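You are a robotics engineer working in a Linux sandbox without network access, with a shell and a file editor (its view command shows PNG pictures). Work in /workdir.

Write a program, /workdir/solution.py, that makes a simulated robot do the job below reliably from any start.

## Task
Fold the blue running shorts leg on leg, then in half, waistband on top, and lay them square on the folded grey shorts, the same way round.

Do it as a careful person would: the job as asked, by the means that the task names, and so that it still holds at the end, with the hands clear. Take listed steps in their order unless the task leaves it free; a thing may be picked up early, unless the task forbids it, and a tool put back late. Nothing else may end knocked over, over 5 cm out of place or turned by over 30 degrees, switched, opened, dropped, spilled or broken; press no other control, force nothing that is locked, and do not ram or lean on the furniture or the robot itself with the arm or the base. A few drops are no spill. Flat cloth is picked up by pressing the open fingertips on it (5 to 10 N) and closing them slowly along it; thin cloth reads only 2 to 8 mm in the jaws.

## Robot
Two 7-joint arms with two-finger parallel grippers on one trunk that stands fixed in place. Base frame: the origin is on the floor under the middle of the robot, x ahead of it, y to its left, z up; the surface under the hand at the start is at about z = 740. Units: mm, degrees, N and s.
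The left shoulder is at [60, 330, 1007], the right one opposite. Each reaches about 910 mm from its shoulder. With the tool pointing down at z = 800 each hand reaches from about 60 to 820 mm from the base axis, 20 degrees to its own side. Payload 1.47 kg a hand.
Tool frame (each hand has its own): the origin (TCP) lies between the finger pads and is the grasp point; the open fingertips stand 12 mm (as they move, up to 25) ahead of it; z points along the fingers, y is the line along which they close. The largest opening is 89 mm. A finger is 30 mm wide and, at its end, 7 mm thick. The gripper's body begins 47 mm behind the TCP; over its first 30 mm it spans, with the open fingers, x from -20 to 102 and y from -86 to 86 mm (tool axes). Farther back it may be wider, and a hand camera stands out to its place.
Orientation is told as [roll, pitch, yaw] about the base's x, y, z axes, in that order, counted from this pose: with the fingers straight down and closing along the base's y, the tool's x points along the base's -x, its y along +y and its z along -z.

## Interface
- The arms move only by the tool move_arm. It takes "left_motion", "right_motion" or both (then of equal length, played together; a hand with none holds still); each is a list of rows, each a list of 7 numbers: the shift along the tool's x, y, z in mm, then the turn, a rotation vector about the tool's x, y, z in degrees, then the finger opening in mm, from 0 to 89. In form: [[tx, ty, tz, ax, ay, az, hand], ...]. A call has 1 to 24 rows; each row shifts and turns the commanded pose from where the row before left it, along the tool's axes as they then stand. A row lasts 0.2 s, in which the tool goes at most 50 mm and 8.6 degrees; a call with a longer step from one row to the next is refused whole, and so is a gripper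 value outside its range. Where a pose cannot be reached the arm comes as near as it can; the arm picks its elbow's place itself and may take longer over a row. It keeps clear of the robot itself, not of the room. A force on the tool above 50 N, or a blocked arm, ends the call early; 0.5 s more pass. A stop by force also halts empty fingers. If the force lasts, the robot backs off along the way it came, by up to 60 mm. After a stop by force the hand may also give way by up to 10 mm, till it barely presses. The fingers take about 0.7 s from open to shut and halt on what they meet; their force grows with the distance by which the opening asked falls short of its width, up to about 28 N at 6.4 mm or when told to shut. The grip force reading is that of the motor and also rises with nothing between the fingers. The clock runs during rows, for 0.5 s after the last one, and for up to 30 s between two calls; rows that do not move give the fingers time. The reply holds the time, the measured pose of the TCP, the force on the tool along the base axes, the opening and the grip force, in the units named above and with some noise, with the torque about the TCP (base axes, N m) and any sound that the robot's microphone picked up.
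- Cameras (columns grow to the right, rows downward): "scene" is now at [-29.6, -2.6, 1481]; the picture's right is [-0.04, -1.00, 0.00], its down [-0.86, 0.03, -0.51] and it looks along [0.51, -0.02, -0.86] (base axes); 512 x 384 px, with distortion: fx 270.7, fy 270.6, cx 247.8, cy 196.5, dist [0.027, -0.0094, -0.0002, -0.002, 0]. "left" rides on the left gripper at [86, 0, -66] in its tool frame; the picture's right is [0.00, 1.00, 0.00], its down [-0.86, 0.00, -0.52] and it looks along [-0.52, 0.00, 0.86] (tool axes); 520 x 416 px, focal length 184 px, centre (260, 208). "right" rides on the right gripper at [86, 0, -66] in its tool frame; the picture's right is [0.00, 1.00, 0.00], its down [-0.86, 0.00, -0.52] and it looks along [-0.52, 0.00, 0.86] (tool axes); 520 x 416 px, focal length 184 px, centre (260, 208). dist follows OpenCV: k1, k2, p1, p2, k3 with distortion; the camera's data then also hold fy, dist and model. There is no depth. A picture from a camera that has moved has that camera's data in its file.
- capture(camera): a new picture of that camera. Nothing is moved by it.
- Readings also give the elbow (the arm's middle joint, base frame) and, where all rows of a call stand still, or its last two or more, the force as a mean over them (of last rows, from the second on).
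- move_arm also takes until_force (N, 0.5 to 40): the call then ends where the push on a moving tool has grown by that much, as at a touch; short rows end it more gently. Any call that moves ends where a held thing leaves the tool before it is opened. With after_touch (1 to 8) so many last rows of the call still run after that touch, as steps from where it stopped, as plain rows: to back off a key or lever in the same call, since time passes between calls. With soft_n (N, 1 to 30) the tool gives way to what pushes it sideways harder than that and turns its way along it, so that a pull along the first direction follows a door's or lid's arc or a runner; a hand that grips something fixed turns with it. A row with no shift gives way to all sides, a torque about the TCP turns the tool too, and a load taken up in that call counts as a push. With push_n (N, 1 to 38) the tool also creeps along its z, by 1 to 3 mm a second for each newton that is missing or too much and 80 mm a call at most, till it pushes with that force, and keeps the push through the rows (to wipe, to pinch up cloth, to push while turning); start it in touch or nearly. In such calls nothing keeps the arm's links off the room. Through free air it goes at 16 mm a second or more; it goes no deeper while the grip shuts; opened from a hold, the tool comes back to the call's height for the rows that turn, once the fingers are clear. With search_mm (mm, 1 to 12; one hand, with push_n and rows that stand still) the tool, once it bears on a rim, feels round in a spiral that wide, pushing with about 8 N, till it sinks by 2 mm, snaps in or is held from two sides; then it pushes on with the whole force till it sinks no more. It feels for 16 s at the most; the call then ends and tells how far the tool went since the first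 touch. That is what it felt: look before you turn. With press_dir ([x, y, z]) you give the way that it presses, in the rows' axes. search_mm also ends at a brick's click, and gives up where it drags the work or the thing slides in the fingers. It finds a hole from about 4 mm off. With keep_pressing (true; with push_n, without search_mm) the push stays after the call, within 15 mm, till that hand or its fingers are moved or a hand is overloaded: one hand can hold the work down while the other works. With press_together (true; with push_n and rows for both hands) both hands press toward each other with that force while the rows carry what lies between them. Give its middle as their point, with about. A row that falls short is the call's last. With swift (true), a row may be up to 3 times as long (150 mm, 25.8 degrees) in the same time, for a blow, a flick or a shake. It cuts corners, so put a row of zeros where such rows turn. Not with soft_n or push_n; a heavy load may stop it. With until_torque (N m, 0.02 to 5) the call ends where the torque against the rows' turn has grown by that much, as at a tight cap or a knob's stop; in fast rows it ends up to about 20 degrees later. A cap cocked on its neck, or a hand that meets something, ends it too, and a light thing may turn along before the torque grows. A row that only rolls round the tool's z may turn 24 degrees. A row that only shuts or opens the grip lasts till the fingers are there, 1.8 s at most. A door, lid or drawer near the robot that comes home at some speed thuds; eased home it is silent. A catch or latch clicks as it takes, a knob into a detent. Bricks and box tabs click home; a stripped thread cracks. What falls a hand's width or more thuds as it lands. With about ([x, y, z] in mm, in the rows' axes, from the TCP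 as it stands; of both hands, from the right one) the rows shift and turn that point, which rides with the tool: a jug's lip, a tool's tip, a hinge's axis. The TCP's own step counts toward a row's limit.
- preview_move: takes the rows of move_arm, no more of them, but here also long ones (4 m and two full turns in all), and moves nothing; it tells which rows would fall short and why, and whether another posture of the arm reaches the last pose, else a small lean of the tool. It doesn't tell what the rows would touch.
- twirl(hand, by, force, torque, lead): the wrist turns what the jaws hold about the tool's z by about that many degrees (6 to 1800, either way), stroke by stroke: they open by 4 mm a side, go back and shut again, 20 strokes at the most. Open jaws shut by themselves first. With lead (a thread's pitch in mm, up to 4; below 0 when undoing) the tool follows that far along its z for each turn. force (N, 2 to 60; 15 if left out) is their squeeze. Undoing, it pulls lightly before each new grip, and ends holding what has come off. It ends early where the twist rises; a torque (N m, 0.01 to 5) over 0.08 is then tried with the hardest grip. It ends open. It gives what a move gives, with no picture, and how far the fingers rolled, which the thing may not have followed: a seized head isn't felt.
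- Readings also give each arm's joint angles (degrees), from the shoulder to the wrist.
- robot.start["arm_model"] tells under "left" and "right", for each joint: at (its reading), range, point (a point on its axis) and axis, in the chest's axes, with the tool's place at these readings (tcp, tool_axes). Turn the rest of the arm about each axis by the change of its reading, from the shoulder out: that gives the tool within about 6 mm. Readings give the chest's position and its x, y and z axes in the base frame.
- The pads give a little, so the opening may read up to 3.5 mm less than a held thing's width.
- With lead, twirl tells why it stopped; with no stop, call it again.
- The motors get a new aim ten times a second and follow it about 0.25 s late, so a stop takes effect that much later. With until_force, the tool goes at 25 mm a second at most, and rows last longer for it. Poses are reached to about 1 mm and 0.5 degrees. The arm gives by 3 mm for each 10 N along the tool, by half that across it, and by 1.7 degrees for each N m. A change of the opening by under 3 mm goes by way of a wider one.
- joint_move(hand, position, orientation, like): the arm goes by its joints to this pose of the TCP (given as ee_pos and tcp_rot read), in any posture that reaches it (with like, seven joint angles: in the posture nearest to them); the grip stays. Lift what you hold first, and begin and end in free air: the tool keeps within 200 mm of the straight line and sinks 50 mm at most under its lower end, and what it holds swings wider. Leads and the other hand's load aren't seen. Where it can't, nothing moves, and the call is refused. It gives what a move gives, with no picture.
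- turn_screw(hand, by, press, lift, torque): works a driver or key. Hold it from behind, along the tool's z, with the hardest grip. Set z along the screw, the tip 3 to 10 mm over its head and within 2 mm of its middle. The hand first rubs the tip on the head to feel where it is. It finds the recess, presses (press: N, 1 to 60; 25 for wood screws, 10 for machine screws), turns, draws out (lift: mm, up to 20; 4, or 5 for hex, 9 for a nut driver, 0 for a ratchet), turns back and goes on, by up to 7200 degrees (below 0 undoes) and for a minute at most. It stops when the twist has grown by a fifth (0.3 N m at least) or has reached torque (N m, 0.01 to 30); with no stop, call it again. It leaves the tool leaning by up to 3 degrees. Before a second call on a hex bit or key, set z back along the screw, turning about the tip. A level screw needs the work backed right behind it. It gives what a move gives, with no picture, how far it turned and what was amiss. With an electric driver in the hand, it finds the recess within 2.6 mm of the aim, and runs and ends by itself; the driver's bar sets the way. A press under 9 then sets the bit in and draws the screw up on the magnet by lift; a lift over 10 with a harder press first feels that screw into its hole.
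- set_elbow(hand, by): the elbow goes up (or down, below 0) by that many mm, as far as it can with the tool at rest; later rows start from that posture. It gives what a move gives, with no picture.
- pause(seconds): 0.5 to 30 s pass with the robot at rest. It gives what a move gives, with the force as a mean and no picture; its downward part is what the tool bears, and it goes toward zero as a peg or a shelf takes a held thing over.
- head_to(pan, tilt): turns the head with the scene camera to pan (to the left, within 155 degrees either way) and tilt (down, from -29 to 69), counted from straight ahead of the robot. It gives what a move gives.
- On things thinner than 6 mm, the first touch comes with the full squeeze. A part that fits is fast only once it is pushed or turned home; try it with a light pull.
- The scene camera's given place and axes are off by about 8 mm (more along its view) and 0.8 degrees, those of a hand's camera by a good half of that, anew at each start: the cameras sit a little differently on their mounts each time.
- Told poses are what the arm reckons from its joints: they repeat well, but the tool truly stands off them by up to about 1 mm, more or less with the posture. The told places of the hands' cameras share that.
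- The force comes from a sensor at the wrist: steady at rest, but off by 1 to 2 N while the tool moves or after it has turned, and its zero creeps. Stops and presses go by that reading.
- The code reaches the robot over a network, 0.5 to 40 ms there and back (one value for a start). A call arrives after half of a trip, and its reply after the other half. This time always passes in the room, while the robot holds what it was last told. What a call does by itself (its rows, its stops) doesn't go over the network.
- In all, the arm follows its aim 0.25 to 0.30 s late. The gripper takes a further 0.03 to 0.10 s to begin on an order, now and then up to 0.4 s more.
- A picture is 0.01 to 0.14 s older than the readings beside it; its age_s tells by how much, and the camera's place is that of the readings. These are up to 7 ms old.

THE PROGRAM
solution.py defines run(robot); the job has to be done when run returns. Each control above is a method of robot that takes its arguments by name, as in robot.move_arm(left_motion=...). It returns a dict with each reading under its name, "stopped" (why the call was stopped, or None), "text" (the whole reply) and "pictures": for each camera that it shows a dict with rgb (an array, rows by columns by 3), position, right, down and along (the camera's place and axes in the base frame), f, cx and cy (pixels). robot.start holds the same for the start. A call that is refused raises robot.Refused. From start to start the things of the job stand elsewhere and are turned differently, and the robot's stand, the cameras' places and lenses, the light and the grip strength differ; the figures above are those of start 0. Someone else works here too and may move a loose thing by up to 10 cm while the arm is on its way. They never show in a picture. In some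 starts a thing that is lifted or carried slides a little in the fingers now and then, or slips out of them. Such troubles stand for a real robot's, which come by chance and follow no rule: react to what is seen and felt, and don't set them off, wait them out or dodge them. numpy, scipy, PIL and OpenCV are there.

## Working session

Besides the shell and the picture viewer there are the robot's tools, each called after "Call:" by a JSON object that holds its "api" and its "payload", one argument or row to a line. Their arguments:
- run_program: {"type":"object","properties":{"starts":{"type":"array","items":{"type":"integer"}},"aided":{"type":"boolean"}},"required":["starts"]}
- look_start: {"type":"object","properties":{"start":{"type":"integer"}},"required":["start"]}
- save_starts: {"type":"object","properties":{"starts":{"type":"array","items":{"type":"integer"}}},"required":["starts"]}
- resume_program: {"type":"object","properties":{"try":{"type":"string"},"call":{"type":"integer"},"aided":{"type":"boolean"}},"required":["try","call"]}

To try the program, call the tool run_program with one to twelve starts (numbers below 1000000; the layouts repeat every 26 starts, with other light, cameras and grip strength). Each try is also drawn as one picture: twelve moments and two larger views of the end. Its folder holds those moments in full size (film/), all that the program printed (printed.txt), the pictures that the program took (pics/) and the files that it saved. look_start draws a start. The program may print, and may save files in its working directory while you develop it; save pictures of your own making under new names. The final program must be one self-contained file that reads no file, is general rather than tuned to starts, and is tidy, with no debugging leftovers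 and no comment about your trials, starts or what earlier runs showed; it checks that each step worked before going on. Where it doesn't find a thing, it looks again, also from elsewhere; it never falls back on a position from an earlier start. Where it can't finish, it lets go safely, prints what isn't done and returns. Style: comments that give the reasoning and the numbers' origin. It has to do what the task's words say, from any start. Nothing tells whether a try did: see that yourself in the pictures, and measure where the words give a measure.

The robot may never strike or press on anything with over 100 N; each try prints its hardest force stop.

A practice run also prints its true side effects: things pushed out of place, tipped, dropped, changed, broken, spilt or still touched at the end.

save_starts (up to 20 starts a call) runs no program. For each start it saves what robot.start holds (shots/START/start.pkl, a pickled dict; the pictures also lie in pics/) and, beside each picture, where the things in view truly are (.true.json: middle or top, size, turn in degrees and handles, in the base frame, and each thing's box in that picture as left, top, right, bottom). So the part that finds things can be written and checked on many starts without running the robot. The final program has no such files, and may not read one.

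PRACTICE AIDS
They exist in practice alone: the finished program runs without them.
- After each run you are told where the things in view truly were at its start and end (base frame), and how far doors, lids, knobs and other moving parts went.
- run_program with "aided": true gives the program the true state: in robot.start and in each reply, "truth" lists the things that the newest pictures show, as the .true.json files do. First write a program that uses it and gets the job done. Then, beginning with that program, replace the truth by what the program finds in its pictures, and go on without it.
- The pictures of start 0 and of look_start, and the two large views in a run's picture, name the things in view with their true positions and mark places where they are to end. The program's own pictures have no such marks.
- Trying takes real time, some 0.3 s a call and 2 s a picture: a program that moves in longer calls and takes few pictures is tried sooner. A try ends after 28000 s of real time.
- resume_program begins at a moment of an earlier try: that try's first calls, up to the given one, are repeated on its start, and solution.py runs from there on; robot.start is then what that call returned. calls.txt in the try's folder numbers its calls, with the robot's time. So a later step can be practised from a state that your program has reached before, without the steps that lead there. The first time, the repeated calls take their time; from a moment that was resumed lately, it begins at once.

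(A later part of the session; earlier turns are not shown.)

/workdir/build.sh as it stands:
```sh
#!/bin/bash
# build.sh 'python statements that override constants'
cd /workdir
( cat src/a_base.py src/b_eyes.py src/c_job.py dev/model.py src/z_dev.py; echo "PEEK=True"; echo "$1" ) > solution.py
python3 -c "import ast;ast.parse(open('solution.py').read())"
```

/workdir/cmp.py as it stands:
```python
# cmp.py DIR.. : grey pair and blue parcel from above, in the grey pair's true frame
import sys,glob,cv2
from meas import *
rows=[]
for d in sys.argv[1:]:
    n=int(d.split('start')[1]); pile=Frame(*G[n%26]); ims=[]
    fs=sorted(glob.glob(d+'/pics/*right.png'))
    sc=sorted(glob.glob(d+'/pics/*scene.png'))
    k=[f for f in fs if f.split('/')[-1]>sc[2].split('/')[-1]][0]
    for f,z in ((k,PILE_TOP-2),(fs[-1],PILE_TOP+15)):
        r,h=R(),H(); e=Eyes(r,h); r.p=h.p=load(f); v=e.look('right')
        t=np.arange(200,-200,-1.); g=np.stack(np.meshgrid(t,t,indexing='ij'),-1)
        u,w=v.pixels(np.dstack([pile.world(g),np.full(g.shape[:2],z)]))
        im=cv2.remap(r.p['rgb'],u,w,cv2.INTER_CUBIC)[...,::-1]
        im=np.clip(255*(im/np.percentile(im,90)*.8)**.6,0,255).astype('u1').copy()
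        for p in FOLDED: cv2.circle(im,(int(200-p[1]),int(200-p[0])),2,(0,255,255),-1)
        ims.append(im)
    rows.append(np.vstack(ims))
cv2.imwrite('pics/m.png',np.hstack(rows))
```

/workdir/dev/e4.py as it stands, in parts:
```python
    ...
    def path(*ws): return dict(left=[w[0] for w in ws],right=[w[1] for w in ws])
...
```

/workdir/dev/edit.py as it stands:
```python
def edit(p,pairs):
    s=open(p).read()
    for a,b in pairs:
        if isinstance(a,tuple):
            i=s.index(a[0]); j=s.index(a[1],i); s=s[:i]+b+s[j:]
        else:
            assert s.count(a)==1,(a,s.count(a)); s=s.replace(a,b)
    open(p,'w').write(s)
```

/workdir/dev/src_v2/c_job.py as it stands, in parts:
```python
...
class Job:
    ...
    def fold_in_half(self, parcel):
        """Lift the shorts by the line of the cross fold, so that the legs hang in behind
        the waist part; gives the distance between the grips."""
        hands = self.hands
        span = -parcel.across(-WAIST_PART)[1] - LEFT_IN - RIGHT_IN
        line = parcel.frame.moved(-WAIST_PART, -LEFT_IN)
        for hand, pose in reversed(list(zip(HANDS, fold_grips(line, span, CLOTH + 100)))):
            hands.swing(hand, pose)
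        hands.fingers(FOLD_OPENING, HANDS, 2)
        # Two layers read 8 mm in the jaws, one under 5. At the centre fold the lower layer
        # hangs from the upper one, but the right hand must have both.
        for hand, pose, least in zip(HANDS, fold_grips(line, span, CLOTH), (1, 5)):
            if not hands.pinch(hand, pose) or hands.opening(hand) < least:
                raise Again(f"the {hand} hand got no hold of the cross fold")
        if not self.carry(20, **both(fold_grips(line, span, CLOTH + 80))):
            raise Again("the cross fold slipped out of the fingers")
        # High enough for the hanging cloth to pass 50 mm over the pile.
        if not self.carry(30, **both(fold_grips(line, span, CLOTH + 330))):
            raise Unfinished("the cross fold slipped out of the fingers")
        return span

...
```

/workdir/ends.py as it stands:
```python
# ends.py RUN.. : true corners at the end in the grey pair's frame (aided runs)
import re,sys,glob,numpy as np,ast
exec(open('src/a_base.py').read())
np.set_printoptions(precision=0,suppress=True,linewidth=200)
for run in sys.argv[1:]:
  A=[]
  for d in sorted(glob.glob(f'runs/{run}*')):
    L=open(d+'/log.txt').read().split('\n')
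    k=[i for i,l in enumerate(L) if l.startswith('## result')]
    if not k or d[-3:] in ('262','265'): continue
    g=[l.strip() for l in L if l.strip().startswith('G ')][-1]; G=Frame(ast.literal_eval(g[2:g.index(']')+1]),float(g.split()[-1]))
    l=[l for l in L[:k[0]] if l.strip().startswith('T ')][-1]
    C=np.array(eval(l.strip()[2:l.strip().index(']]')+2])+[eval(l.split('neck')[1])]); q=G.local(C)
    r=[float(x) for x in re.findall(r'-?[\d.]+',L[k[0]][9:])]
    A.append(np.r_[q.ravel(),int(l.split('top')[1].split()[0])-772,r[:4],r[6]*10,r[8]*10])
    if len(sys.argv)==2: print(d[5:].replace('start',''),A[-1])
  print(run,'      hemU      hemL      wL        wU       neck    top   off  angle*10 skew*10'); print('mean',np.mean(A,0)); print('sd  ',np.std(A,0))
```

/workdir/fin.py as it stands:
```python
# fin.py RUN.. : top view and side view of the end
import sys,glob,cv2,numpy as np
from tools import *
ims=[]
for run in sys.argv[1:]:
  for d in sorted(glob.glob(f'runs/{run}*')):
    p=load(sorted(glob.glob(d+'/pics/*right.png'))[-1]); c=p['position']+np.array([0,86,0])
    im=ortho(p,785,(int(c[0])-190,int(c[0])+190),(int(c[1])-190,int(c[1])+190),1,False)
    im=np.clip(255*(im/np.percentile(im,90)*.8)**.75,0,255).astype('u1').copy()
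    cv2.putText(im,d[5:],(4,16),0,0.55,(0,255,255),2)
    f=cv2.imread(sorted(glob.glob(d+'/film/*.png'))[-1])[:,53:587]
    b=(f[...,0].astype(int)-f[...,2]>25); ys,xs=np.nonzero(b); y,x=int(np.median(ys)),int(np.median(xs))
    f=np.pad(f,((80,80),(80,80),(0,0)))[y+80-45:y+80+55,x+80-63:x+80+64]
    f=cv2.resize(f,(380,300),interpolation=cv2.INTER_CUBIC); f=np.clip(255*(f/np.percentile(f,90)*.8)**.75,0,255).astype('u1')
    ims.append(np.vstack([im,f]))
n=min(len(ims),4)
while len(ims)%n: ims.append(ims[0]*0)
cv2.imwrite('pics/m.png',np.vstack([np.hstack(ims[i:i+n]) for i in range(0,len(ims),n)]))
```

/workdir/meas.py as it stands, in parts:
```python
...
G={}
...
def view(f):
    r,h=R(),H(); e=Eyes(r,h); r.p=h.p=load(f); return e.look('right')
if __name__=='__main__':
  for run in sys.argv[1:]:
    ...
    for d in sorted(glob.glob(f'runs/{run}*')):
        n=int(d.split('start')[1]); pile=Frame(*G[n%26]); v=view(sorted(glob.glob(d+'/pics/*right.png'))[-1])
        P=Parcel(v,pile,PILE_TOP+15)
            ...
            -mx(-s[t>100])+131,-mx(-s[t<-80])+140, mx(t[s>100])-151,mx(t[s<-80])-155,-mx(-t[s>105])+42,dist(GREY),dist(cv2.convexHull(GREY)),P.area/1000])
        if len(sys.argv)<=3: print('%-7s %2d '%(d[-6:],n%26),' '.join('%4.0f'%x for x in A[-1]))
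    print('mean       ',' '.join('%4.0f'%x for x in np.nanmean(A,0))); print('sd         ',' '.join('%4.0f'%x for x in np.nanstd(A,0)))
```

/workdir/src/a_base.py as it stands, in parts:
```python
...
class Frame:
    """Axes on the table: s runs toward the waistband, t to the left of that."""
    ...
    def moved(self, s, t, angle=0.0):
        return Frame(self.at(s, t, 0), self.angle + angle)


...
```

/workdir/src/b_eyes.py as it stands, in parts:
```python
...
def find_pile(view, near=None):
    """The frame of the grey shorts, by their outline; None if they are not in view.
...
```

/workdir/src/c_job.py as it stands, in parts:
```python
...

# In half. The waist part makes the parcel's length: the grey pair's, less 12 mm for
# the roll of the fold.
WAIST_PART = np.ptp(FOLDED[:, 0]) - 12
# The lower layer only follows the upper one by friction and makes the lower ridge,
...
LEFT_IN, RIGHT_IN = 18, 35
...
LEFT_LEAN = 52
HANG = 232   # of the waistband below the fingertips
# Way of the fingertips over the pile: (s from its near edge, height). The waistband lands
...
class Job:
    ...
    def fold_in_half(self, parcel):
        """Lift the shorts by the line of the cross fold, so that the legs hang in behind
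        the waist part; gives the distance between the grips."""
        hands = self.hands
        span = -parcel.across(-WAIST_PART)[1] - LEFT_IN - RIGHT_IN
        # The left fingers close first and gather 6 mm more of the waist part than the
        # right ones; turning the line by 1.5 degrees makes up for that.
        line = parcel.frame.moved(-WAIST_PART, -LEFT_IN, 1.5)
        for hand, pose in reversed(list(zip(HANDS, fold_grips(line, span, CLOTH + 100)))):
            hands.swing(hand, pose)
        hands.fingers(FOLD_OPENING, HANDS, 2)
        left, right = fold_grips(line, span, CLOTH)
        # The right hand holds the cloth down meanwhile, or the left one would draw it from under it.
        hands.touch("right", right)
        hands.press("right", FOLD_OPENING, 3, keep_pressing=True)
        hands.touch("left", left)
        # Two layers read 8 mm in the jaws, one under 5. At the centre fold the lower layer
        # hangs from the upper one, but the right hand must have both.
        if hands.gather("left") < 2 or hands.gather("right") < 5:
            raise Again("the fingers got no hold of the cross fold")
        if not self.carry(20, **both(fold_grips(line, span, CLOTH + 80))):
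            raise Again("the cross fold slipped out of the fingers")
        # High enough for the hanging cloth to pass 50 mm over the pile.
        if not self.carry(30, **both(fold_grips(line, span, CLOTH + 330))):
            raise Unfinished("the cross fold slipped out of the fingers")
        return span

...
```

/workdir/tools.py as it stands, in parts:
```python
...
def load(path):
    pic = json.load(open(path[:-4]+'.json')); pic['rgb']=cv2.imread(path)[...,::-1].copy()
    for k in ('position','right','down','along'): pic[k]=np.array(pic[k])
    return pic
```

View /workdir/pics/m.png

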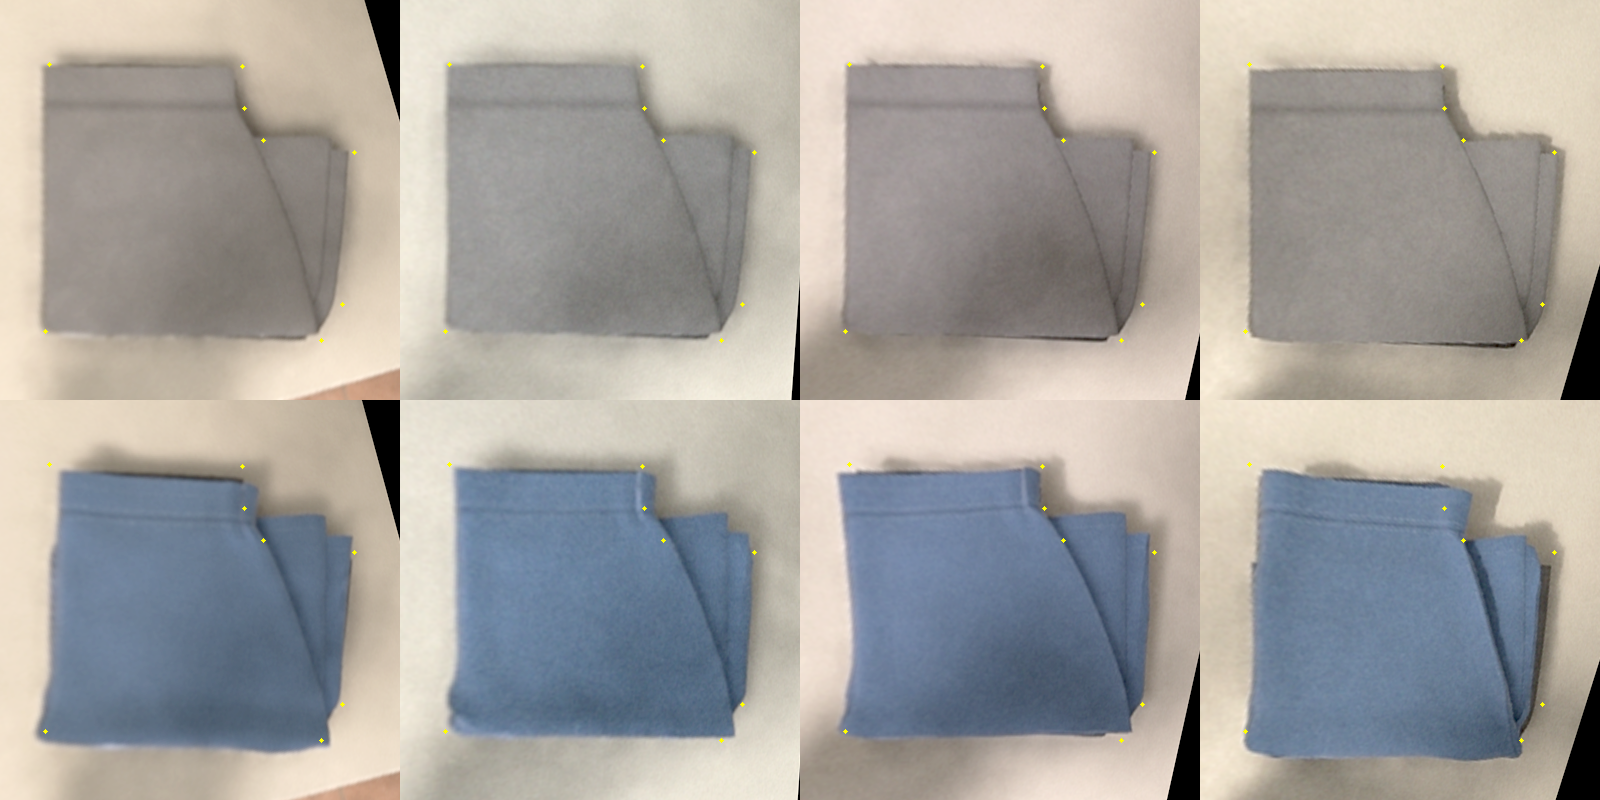

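```bash
cd /workdir; python3 - <<'EOF'
import sys; sys.path.insert(0,'dev')
from edit import edit
edit('meas.py',[("n=int(d.split('start')[1]); pile=Frame(*G[n%26]); v=view(sorted(glob.glob(d+'/pics/*right.png'))[-1])",
"n=int(d.split('start')[1]); pile=seen_pile(d); v=view(sorted(glob.glob(d+'/pics/*right.png'))[-1])\n        if pile is None: print(d,'no pile'); continue"),
("if __name__","""import os,pickle
def seen_pile(d):
    c='dev/cache_'+d.split('/')[1]
    if os.path.exists(c): return Frame(*pickle.load(open(c,'rb')))
    true=Frame(*G[int(d.split('start')[1])%26])
    for f in sorted(glob.glob(d+'/pics/*right.png'))[:-1]:
        p=load(f)
        if np.linalg.norm(p['position'][:2]-true.origin)<200 and p['position'][2]>1150 and int(f.split('/')[-1][:3])>20:
            pile=find_pile(view(f),true)
            if pile: pickle.dump((pile.origin,pile.angle),open(c,'wb')); return pile
if __name__"""),
("' '.join('%4.0f'%x for x in A[-1]))","' '.join('%4.0f'%x for x in A[-1]),G[n%26][0][:2],round(G[n%26][1]))")])
edit('cmp.py',[("pile=Frame(*G[n%26])","pile=seen_pile(d)")])
EOF
python3 meas.py 029 031; python3 meas.py 026 027 028; ls runs | cut -c1-3 | uniq -c | tail -10
```

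```text
029           near right far left|dL  dW |wbL wbR hem|nearL nearR|leftF leftN hip|poly hull area
art276  16     6   -0   -4   -5  -10   -5   -6   -2   22   -1    8   -1   -7    2   22   16   73 [496, -515] -8
art279  19     6   -0    0   -1   -6   -1   -6    2   24   -3    6    3   -5    2   24   14   73 [518.0, -612.0] 6
art284  24     2   14   -6    1   -8  -13  -10   -4   20   -7    6   -1    1    8   20   10   70 [483.0, -581.0] -4
art286   0    -0   10    4   -1    4  -11   -2    6   18   -9    6    3   -3    4   18   12   73 [441.0, -531.0] -16
art288   2    -2  -10    6    5    8   15   -4    8   -2   -5   -2    9   -7    8   15   15   75 [557, -519] -12
art291   5     8   -0    4    7   -4    7    4    0    8    5    8   -7    7   -4   16   16   71 [425.0, -569.0] 15
art293   7    -0   -2    4    3    4    5   -4    6   16   -9    4    7    3    4   16   10   76 [459.0, -537.0] -16
art294   8    -2    4   -2    3    0   -1   -2   -8    6   -1   -2  -11    3  -14   13    7   70 [408.0, -393.0] 0
art298  12     2   -6    0   -3   -2    3   -2    2    4   -5    4   -9   -3   -2   10   10   73 [554.0, -519.0] -3
art305  19     4    2   -2   -3   -6   -5   -6    0   20   -5    6   -1   -3    6   20   11   72 [518.0, -612.0] 6
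art314   2    -8  -16    4   -7   12    9    2    6   14  -17    2   -3  -11  -12   24   24   78 [557, -519] -12
art340   2    -0   -2    4   -1    4    1   -2    6    2   -9    4    3   -5    4   10   10   73 [557, -519] -12
mean           1   -1    1   -0   -0    0   -3    2   13   -6    4   -1   -2    0   17   13   73
sd             4    8    4    4    7    8    4    5    8    5    3    6    5    7    5    4    2
031           near right far left|dL  dW |wbL wbR hem|nearL nearR|leftF leftN hip|poly hull area
art390   0   -10    2  -10   -1    0   -3  -10  -14   20  -13  -10  -17   -1  -16   19   15   73 [441.0, -531.0] -16
art391   1     4    4  -10   -7  -14  -11  -10  -10   20   -5    4   -9   -7  -10   20   10   71 [497.0, -518.0] 4
art392   2    -2    2   -4   -1   -2   -3   -6   -2   16  -11   -0   -5   -1   -2   17   14   73 [557, -519] -12
art393   3     4    8   -4    3   -8   -5  -10   -2   26   -5   10    7    1    6   25   12   72 [484.0, -513.0] 13
art394   4    -2   10   -6    1   -4   -9   -6  -10   32  -11    0  -11    1  -12   31   13   73 [442.0, -521.0] 15
art395   5    10    6    2    3   -8   -3    2    2   22    3   12   -7    3   -6   23   18   71 [425.0, -569.0] 15
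art396   6    -0   16   -6   -1   -6  -17   -6   -8   26   -9    2  -13   -1  -12   25   11   70 [523.0, -526.0] -1
art397   7     2   -0   -2   -3   -4   -3   -2   -6   18   -3    2  -13   -3  -16   18   16   72 [459.0, -537.0] -16
art398   8     2   10   -4    1   -6   -9   -4   -6   24   -5    4   -3    1   -8   24   13   72 [408.0, -393.0] 0
art399   9     2    6   -6   -3   -8   -9   -6   -8   30   -3    2  -13   -3  -12   30   21   71 [533.0, -504.0] 12
art400  10     4    4    0   -5   -4   -9    0   -6   34   -3    4  -15   -5  -16   33   18   72 [399.0, -505.0] -4
art401  11   -10   22   -4    3    6  -19   -4  -12    8  -19  -10   -7    3  -20   19   18   72 [494.0, -437.0] 17
mean           0    7   -4   -1   -5   -8   -5   -7   23   -7    2   -9   -1  -10   24   15   72
sd             6    6    3    3    5    5    4    4    7    6    6    6    3    7    5    3    1
026           near right far left|dL  dW |wbL wbR hem|nearL nearR|leftF leftN hip|poly hull area
runs/026_start262 no pile
      1 022
      8 023
     12 024
      1 025
      1 026
      1 027
      1 028
     12 029
      9 030
     12 031/workdir/meas.py:56: RuntimeWarning: Mean of empty slice
  print('mean       ',' '.join('%4.0f'%x for x in np.nanmean(A,0))); print('sd         ',' '.join('%4.0f'%x for x in np.nanstd(A,0)))
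Traceback (most recent call last):
  File "/workdir/meas.py", line 56, in <module>
    print('mean       ',' '.join('%4.0f'%x for x in np.nanmean(A,0))); print('sd         ',' '.join('%4.0f'%x for x in np.nanstd(A,0)))
                                                    ~~~~~~~~~~^^^^^
TypeError: 'numpy.float64' object is not iterable
```

```bash
cd /workdir; python3 - <<'EOF'
import sys; sys.path.insert(0,'dev')
from edit import edit
edit('src/c_job.py',[("""        # The left fingers close first and gather 6 mm more of the waist part than the
        # right ones; turning the line by 1.5 degrees makes up for that.
        line = parcel.frame.moved(-WAIST_PART, -LEFT_IN, 1.5)""","""        line = parcel.frame.moved(-WAIST_PART, -LEFT_IN)"""),
("less 12 mm for","less 8 mm for"),("FOLDED[:, 0]) - 12","FOLDED[:, 0]) - 8"),("HANG = 232","HANG = 236")])
EOF
./build.sh 'PEEK=False; LOUD=()'
```

```text
(no output)
```

Call:
{"api": "run_program", "payload": {
  "starts": [402,403,404,405,406,407,408,409,410,411,412,427],
  "aided": true
}}

```text
start 402: the program ran to its end; ended at 134 s after 70 calls; force stops 0; side effects: none; picture: runs/032_start402/film.png
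truly, at the start (base frame, mm): blue running shorts middle [503.0, 10.0, 743.0], its own corners (two of the hem, then the upper outer ends) [[254.0, 319.0, 746.0], [276.0, -315.0, 746.0], [751.0, -180.0, 747.0], [737.0, 212.0, 751.0]], the middle of its top edge [745.0, 18.0, 742.0], 100% lying open; folded grey shorts middle [554.0, -519.0, 764.0], turned -93.0 degrees; folded black shorts middle [548.0, -513.0, 748.0], turned -95.0 degrees
truly, at the end (base frame, mm): blue running shorts middle [541.0, -500.0, 781.0], its own corners (two of the hem, then the upper outer ends) [[589.0, -668.0, 774.0], [634.0, -655.0, 776.0], [688.0, -555.0, 774.0], [685.0, -563.0, 785.0]], the middle of its top edge [694.0, -376.0, 792.0], 32% lying open; folded grey shorts middle [554.0, -519.0, 764.0], turned -93.0 degrees; folded black shorts middle [548.0, -513.0, 748.0], turned -95.0 degrees

start 403: the program ran to its end; ended at 139 s after 70 calls; force stops 0; side effects: none; picture: runs/032_start403/film.png
truly, at the start (base frame, mm): blue running shorts middle [503.0, 10.0, 743.0], its own corners (two of the hem, then the upper outer ends) [[254.0, 319.0, 746.0], [276.0, -315.0, 746.0], [751.0, -180.0, 747.0], [737.0, 212.0, 751.0]], the middle of its top edge [745.0, 18.0, 742.0], 100% lying open; folded grey shorts middle [434.0, -533.0, 764.0], turned -92.0 degrees; folded black shorts middle [428.0, -527.0, 748.0], turned -95.0 degrees
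truly, at the end (base frame, mm): blue running shorts middle [423.0, -513.0, 781.0], its own corners (two of the hem, then the upper outer ends) [[490.0, -694.0, 769.0], [512.0, -676.0, 772.0], [568.0, -567.0, 774.0], [567.0, -575.0, 784.0]], the middle of its top edge [571.0, -386.0, 790.0], 32% lying open; folded grey shorts middle [434.0, -533.0, 764.0], turned -92.0 degrees; folded black shorts middle [428.0, -527.0, 748.0], turned -95.0 degrees

start 404: the program ran to its end; ended at 127 s after 70 calls; force stops 0; side effects: none; picture: runs/032_start404/film.png
truly, at the start (base frame, mm): blue running shorts middle [503.0, 60.0, 743.0], its own corners (two of the hem, then the upper outer ends) [[254.0, 369.0, 746.0], [276.0, -265.0, 746.0], [751.0, -130.0, 747.0], [737.0, 262.0, 751.0]], the middle of its top edge [745.0, 68.0, 742.0], 100% lying open
truly, at the end (base frame, mm): blue running shorts middle [476.0, -470.0, 782.0], its own corners (two of the hem, then the upper outer ends) [[562.0, -617.0, 773.0], [579.0, -620.0, 773.0], [631.0, -511.0, 776.0], [627.0, -514.0, 791.0]], the middle of its top edge [612.0, -327.0, 788.0], 30% lying open; folded grey shorts middle [495.0, -484.0, 764.0], turned -85.0 degrees; folded black shorts middle [488.0, -479.0, 748.0], turned -87.0 degrees

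start 405: the program ran to its end; ended at 127 s after 70 calls; force stops 0; side effects: none; picture: runs/032_start405/film.png
truly, at the start (base frame, mm): blue running shorts middle [503.0, -40.0, 743.0], its own corners (two of the hem, then the upper outer ends) [[254.0, 269.0, 746.0], [276.0, -365.0, 746.0], [751.0, -230.0, 747.0], [737.0, 162.0, 751.0]], the middle of its top edge [745.0, -32.0, 742.0], 100% lying open; folded grey shorts middle [444.0, -581.0, 764.0], turned -96.0 degrees; folded black shorts middle [439.0, -575.0, 748.0], turned -99.0 degrees
truly, at the end (base frame, mm): blue running shorts middle [431.0, -562.0, 781.0], its own corners (two of the hem, then the upper outer ends) [[486.0, -718.0, 773.0], [496.0, -728.0, 776.0], [577.0, -638.0, 777.0], [570.0, -638.0, 793.0]], the middle of its top edge [599.0, -453.0, 789.0], 31% lying open; folded grey shorts middle [444.0, -581.0, 764.0], turned -96.0 degrees; folded black shorts middle [439.0, -575.0, 748.0], turned -99.0 degrees

start 406: the program ran to its end; ended at 133 s after 70 calls; force stops 0; side effects: none; picture: runs/032_start406/film.png
truly, at the start (base frame, mm): blue running shorts middle [503.0, 10.0, 743.0], its own corners (two of the hem, then the upper outer ends) [[254.0, 319.0, 746.0], [276.0, -315.0, 746.0], [751.0, -180.0, 747.0], [737.0, 212.0, 751.0]], the middle of its top edge [745.0, 18.0, 742.0], 100% lying open; folded grey shorts middle [496.0, -515.0, 764.0], turned -98.0 degrees; folded black shorts middle [490.0, -509.0, 748.0], turned -101.0 degrees
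truly, at the end (base frame, mm): blue running shorts middle [486.0, -496.0, 781.0], its own corners (two of the hem, then the upper outer ends) [[521.0, -683.0, 767.0], [546.0, -668.0, 774.0], [635.0, -562.0, 773.0], [622.0, -569.0, 792.0]], the middle of its top edge [650.0, -384.0, 794.0], 32% lying open; folded grey shorts middle [496.0, -515.0, 764.0], turned -98.0 degrees; folded black shorts middle [490.0, -509.0, 748.0], turned -101.0 degrees

start 407: the program ran to its end; ended at 130 s after 70 calls; force stops 0; side effects: none; picture: runs/032_start407/film.png
truly, at the start (base frame, mm): blue running shorts middle [503.0, 10.0, 743.0], its own corners (two of the hem, then the upper outer ends) [[254.0, 319.0, 746.0], [276.0, -315.0, 746.0], [751.0, -180.0, 747.0], [737.0, 212.0, 751.0]], the middle of its top edge [745.0, 18.0, 742.0], 100% lying open
truly, at the end (base frame, mm): blue running shorts middle [401.0, -513.0, 781.0], its own corners (two of the hem, then the upper outer ends) [[482.0, -679.0, 768.0], [500.0, -672.0, 773.0], [566.0, -538.0, 776.0], [555.0, -539.0, 798.0]], the middle of its top edge [530.0, -356.0, 790.0], 32% lying open; folded grey shorts middle [417.0, -522.0, 764.0], turned -82.0 degrees; folded black shorts middle [410.0, -518.0, 748.0], turned -85.0 degrees

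start 408: the program ran to its end; ended at 138 s after 71 calls; force stops 0; side effects: none; picture: runs/032_start408/film.png
truly, at the start (base frame, mm): blue running shorts middle [503.0, 10.0, 743.0], its own corners (two of the hem, then the upper outer ends) [[254.0, 319.0, 746.0], [276.0, -315.0, 746.0], [751.0, -180.0, 747.0], [737.0, 212.0, 751.0]], the middle of its top edge [745.0, 18.0, 742.0], 100% lying open
truly, at the end (base frame, mm): blue running shorts middle [455.0, -513.0, 782.0], its own corners (two of the hem, then the upper outer ends) [[564.0, -642.0, 773.0], [597.0, -635.0, 768.0], [614.0, -518.0, 775.0], [607.0, -516.0, 795.0]], the middle of its top edge [549.0, -340.0, 788.0], 31% lying open; folded grey shorts middle [471.0, -523.0, 764.0], turned -71.0 degrees; folded black shorts middle [464.0, -520.0, 748.0], turned -74.0 degrees

start 409: the program ran to its end; ended at 131 s after 70 calls; force stops 0; side effects: none; picture: runs/032_start409/film.png
truly, at the start (base frame, mm): blue running shorts middle [503.0, -90.0, 743.0], its own corners (two of the hem, then the upper outer ends) [[254.0, 219.0, 746.0], [276.0, -415.0, 746.0], [751.0, -280.0, 747.0], [737.0, 112.0, 751.0]], the middle of its top edge [745.0, -82.0, 742.0], 100% lying open
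truly, at the end (base frame, mm): blue running shorts middle [497.0, -598.0, 780.0], its own corners (two of the hem, then the upper outer ends) [[564.0, -768.0, 761.0], [597.0, -754.0, 775.0], [658.0, -627.0, 774.0], [654.0, -635.0, 786.0]], the middle of its top edge [632.0, -449.0, 793.0], 33% lying open; folded grey shorts middle [518.0, -612.0, 764.0], turned -84.0 degrees; folded black shorts middle [511.0, -607.0, 748.0], turned -86.0 degrees

start 410: the program ran to its end; ended at 133 s after 70 calls; force stops 0; side effects: none; picture: runs/032_start410/film.png
truly, at the start (base frame, mm): blue running shorts middle [503.0, 10.0, 743.0], its own corners (two of the hem, then the upper outer ends) [[254.0, 319.0, 746.0], [276.0, -315.0, 746.0], [751.0, -180.0, 747.0], [737.0, 212.0, 751.0]], the middle of its top edge [745.0, 18.0, 742.0], 100% lying open
truly, at the end (base frame, mm): blue running shorts middle [456.0, -512.0, 781.0], its own corners (two of the hem, then the upper outer ends) [[546.0, -667.0, 777.0], [568.0, -645.0, 781.0], [610.0, -543.0, 771.0], [607.0, -556.0, 792.0]], the middle of its top edge [581.0, -368.0, 794.0], 31% lying open; folded grey shorts middle [470.0, -526.0, 764.0], turned -83.0 degrees; folded black shorts middle [464.0, -522.0, 748.0], turned -86.0 degrees

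start 411: the program ran to its end; ended at 185 s after 102 calls; force stops 0; side effects: none; picture: runs/032_start411/film.png
truly, at the start (base frame, mm): blue running shorts middle [503.0, 110.0, 743.0], its own corners (two of the hem, then the upper outer ends) [[254.0, 419.0, 746.0], [276.0, -215.0, 746.0], [751.0, -80.0, 747.0], [737.0, 312.0, 751.0]], the middle of its top edge [745.0, 118.0, 742.0], 100% lying open; folded grey shorts middle [409.0, -404.0, 764.0], turned -90.0 degrees; folded black shorts middle [403.0, -398.0, 748.0], turned -93.0 degrees
truly, at the end (base frame, mm): blue running shorts middle [395.0, -386.0, 781.0], its own corners (two of the hem, then the upper outer ends) [[469.0, -562.0, 771.0], [481.0, -543.0, 780.0], [548.0, -427.0, 774.0], [539.0, -448.0, 783.0]], the middle of its top edge [542.0, -262.0, 796.0], 31% lying open; folded grey shorts middle [409.0, -404.0, 764.0], turned -90.0 degrees; folded black shorts middle [403.0, -398.0, 748.0], turned -93.0 degrees
Once more, as the right hand got no hold of its corner.

start 412: the program ran to its end; ended at 128 s after 70 calls; force stops 0; side effects: none; picture: runs/032_start412/film.png
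truly, at the start (base frame, mm): blue running shorts middle [503.0, 10.0, 743.0], its own corners (two of the hem, then the upper outer ends) [[254.0, 319.0, 746.0], [276.0, -315.0, 746.0], [751.0, -180.0, 747.0], [737.0, 212.0, 751.0]], the middle of its top edge [745.0, 18.0, 742.0], 100% lying open; folded grey shorts middle [501.0, -519.0, 764.0], turned -76.0 degrees
truly, at the end (base frame, mm): blue running shorts middle [485.0, -504.0, 781.0], its own corners (two of the hem, then the upper outer ends) [[601.0, -658.0, 769.0], [616.0, -630.0, 775.0], [642.0, -511.0, 774.0], [641.0, -521.0, 784.0]], the middle of its top edge [592.0, -341.0, 794.0], 31% lying open; folded grey shorts middle [501.0, -519.0, 764.0], turned -76.0 degrees; folded black shorts middle [494.0, -515.0, 748.0], turned -78.0 degrees

start 427: the program ran to its end; ended at 136 s after 70 calls; force stops 0; side effects: none; picture: runs/032_start427/film.png
truly, at the start (base frame, mm): blue running shorts middle [503.0, 110.0, 743.0], its own corners (two of the hem, then the upper outer ends) [[254.0, 419.0, 746.0], [276.0, -215.0, 746.0], [751.0, -80.0, 747.0], [737.0, 312.0, 751.0]], the middle of its top edge [745.0, 118.0, 742.0], 100% lying open; folded grey shorts middle [494.0, -437.0, 764.0], turned -73.0 degrees; folded black shorts middle [486.0, -433.0, 748.0], turned -76.0 degrees
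truly, at the end (base frame, mm): blue running shorts middle [477.0, -427.0, 781.0], its own corners (two of the hem, then the upper outer ends) [[587.0, -571.0, 773.0], [601.0, -551.0, 781.0], [635.0, -416.0, 772.0], [630.0, -449.0, 785.0]], the middle of its top edge [582.0, -268.0, 795.0], 32% lying open; folded grey shorts middle [494.0, -437.0, 764.0], turned -74.0 degrees; folded black shorts middle [486.0, -433.0, 748.0], turned -76.0 degrees
```

```bash
cd /workdir; python3 meas.py 032; python3 ends.py 032 | tail -3; python3 fin.py 032; grep -E '##|push_n' runs/032_start411/log.txt | cut -c1-190 | head -24
```

```text
032           near right far left|dL  dW |wbL wbR hem|nearL nearR|leftF leftN hip|poly hull area
art402  12     2   -2    0   -3   -2   -1   -2    2   22   -5    2    1   -7    2   22   14   75 [554.0, -519.0] -3
art403  13     6   -0    6    1    0    1   -2    8   28   -3   12    5   -1    6   28   20   74 [434.0, -533.0] -2
art404  14    -2    4   -6   -1   -4   -5   -6   -4    8  -11    0   -7   -1   -4   10   10   71 [495.0, -484.0] 5
art405  15     0    8    2   -9    2  -17    2    0    6   -9    4  -11   -9   -6    8    8   71 [444, -581] -6
art406  16     2   -4    6    1    4    5   -2    8    8   -5    2    5   -1   -0    9    8   74 [496, -515] -8
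art407  17     2   -4    4   -5    2   -1   -2    6    4   -7    4   -1  -11    0   10   10   73 [417, -522] 8
art408  18    -0    2   -2   -7   -2   -9   -4    0   20   -9    6   -3   -9   -2   20   16   71 [472.0, -523.0] 19
art409  19    -4   -8   -4   -5    0    3   -4   -2   -2   -9   -4   -1   -5    2   14   14   74 [518.0, -612.0] 6
art410  20    -4   -2   -6   -1   -2    1   -8   -6   12   -9   -4   -5   -1  -10   12   10   73 [470.0, -526.0] 7
art411  21     4   -0    0   -3   -4   -3   -2    2   10   -3    6    1   -9   -2   13   13   73 [409.0, -404.0] 0
art412  22     6    2    0    1   -6   -1   -4    2   18   -3    8    5    1    6   18   12   73 [501.0, -519.0] 14
art427  11     4   -6    0   -5   -4    1    0    2    8   -5    6   -1  -11  -12   14   14   73 [494.0, -437.0] 17
mean           1   -1    0   -3   -1   -2   -3    2   12   -7    3   -1   -5   -2   15   12   73
sd             3    4    4    3    3    6    3    4    8    3    4    5    4    5    6    3    1
032       hemU      hemL      wL        wU       neck    top   off  angle*10 skew*10
mean [  52. -152.   75. -142.  139.  -31.  132.  -40.  133.  147.   34.    1.   -1.    1.   -2.   21.   11.]
sd   [ 9. 10.  8.  8.  3.  7.  2.  4.  3.  4.  4.  3.  5.  3.  3. 13.  9.]
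## corner right [270. 400.] [257.5 417.6]
13 move_arm  push_n=7 2s t 21.0 r [274, 406, 798] [0, 24, -157] F[-0.1, -0.2, 0.1] o0.0 q[63, 74, 45, 43, -69, 68, 78] stops so far: 1
## corner right [257.5 417.6] [257.5 417.6]
22 move_arm  push_n=7 2s t 34.5 r [273, 407, 803] [0, 24, -157] F[-0.1, -0.2, 0.0] o0.0 q[60, 78, 59, 42, -83, 74, 79] stops so far: 1
## corner right [257.5 417.6] [256.5 417.6]
31 move_arm  push_n=7 2s t 47.6 r [273, 407, 792] [0, 22, -160] F[0.1, 0.6, 0.1] o0.0 q[63, 79, 55, 36, -77, 74, 78] stops so far: 1
## corner right [268. 398.] [256.4 416.6]
45 move_arm  push_n=7 24s t 71.4 r [274, 406, 771] [0, 22, -160] F[0.2, 0.3, 7.1] o4.3 q[61, 83, 64, 38, -87, 75, 80] stops so far: 1 
## corner left [746. 292.] [724.1 321.3]
53 move_arm  push_n=7 30s t 85.6 l [704, 310, 768] [0, 0, -178] F[-1.1, -1.0, 7.4] o4.7 q[2, 48, 0, 81, 0, 51, 3] stops so far: 1 
## corners [ 280.3 -189.6] [744.3 -53. ]
## parcel [737.3 124.1] 3.47 485.63 303.51 190.65 120876.0 2.41
## pilefit 0.48
## pilefit 0.44
## fine 0.33
## parcel [737.5 123.9] 3.5 487.61 302.89 192.45 120952.0 1.84
83 move_arm  push_n=7 9s t 137.9 r [486, -127, 759] [0, 0, 94] F[-0.3, -1.0, 5.6] o84.6 q[27, 21, -1, 128, 1, 30, 111] stops so far: 1 
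86 move_arm  push_n=7 80s t 150.8 l [472, 99, 771] [-1, 52, 93] F[1.4, -0.7, 7.1] o9.0 q[8, 23, 4, 133, 86, 48, -150] stops so far: 1 
87 move_arm  push_n=7 60s t 154.9 r [487, -126, 772] [0, 0, 93] F[-0.9, 0.3, 8.9] o10.9 q[27, 20, -1, 128, 1, 32, 111] stops so far: 1 
## lay 0 [0, 0, 0, 0, 0, 0, 0]
## follow 0.79 0.79 [0. 0.] 0.0
## result [ 2. -0.  0. -1.] [-2. -5.] 2.15 73828.0 0.66
```

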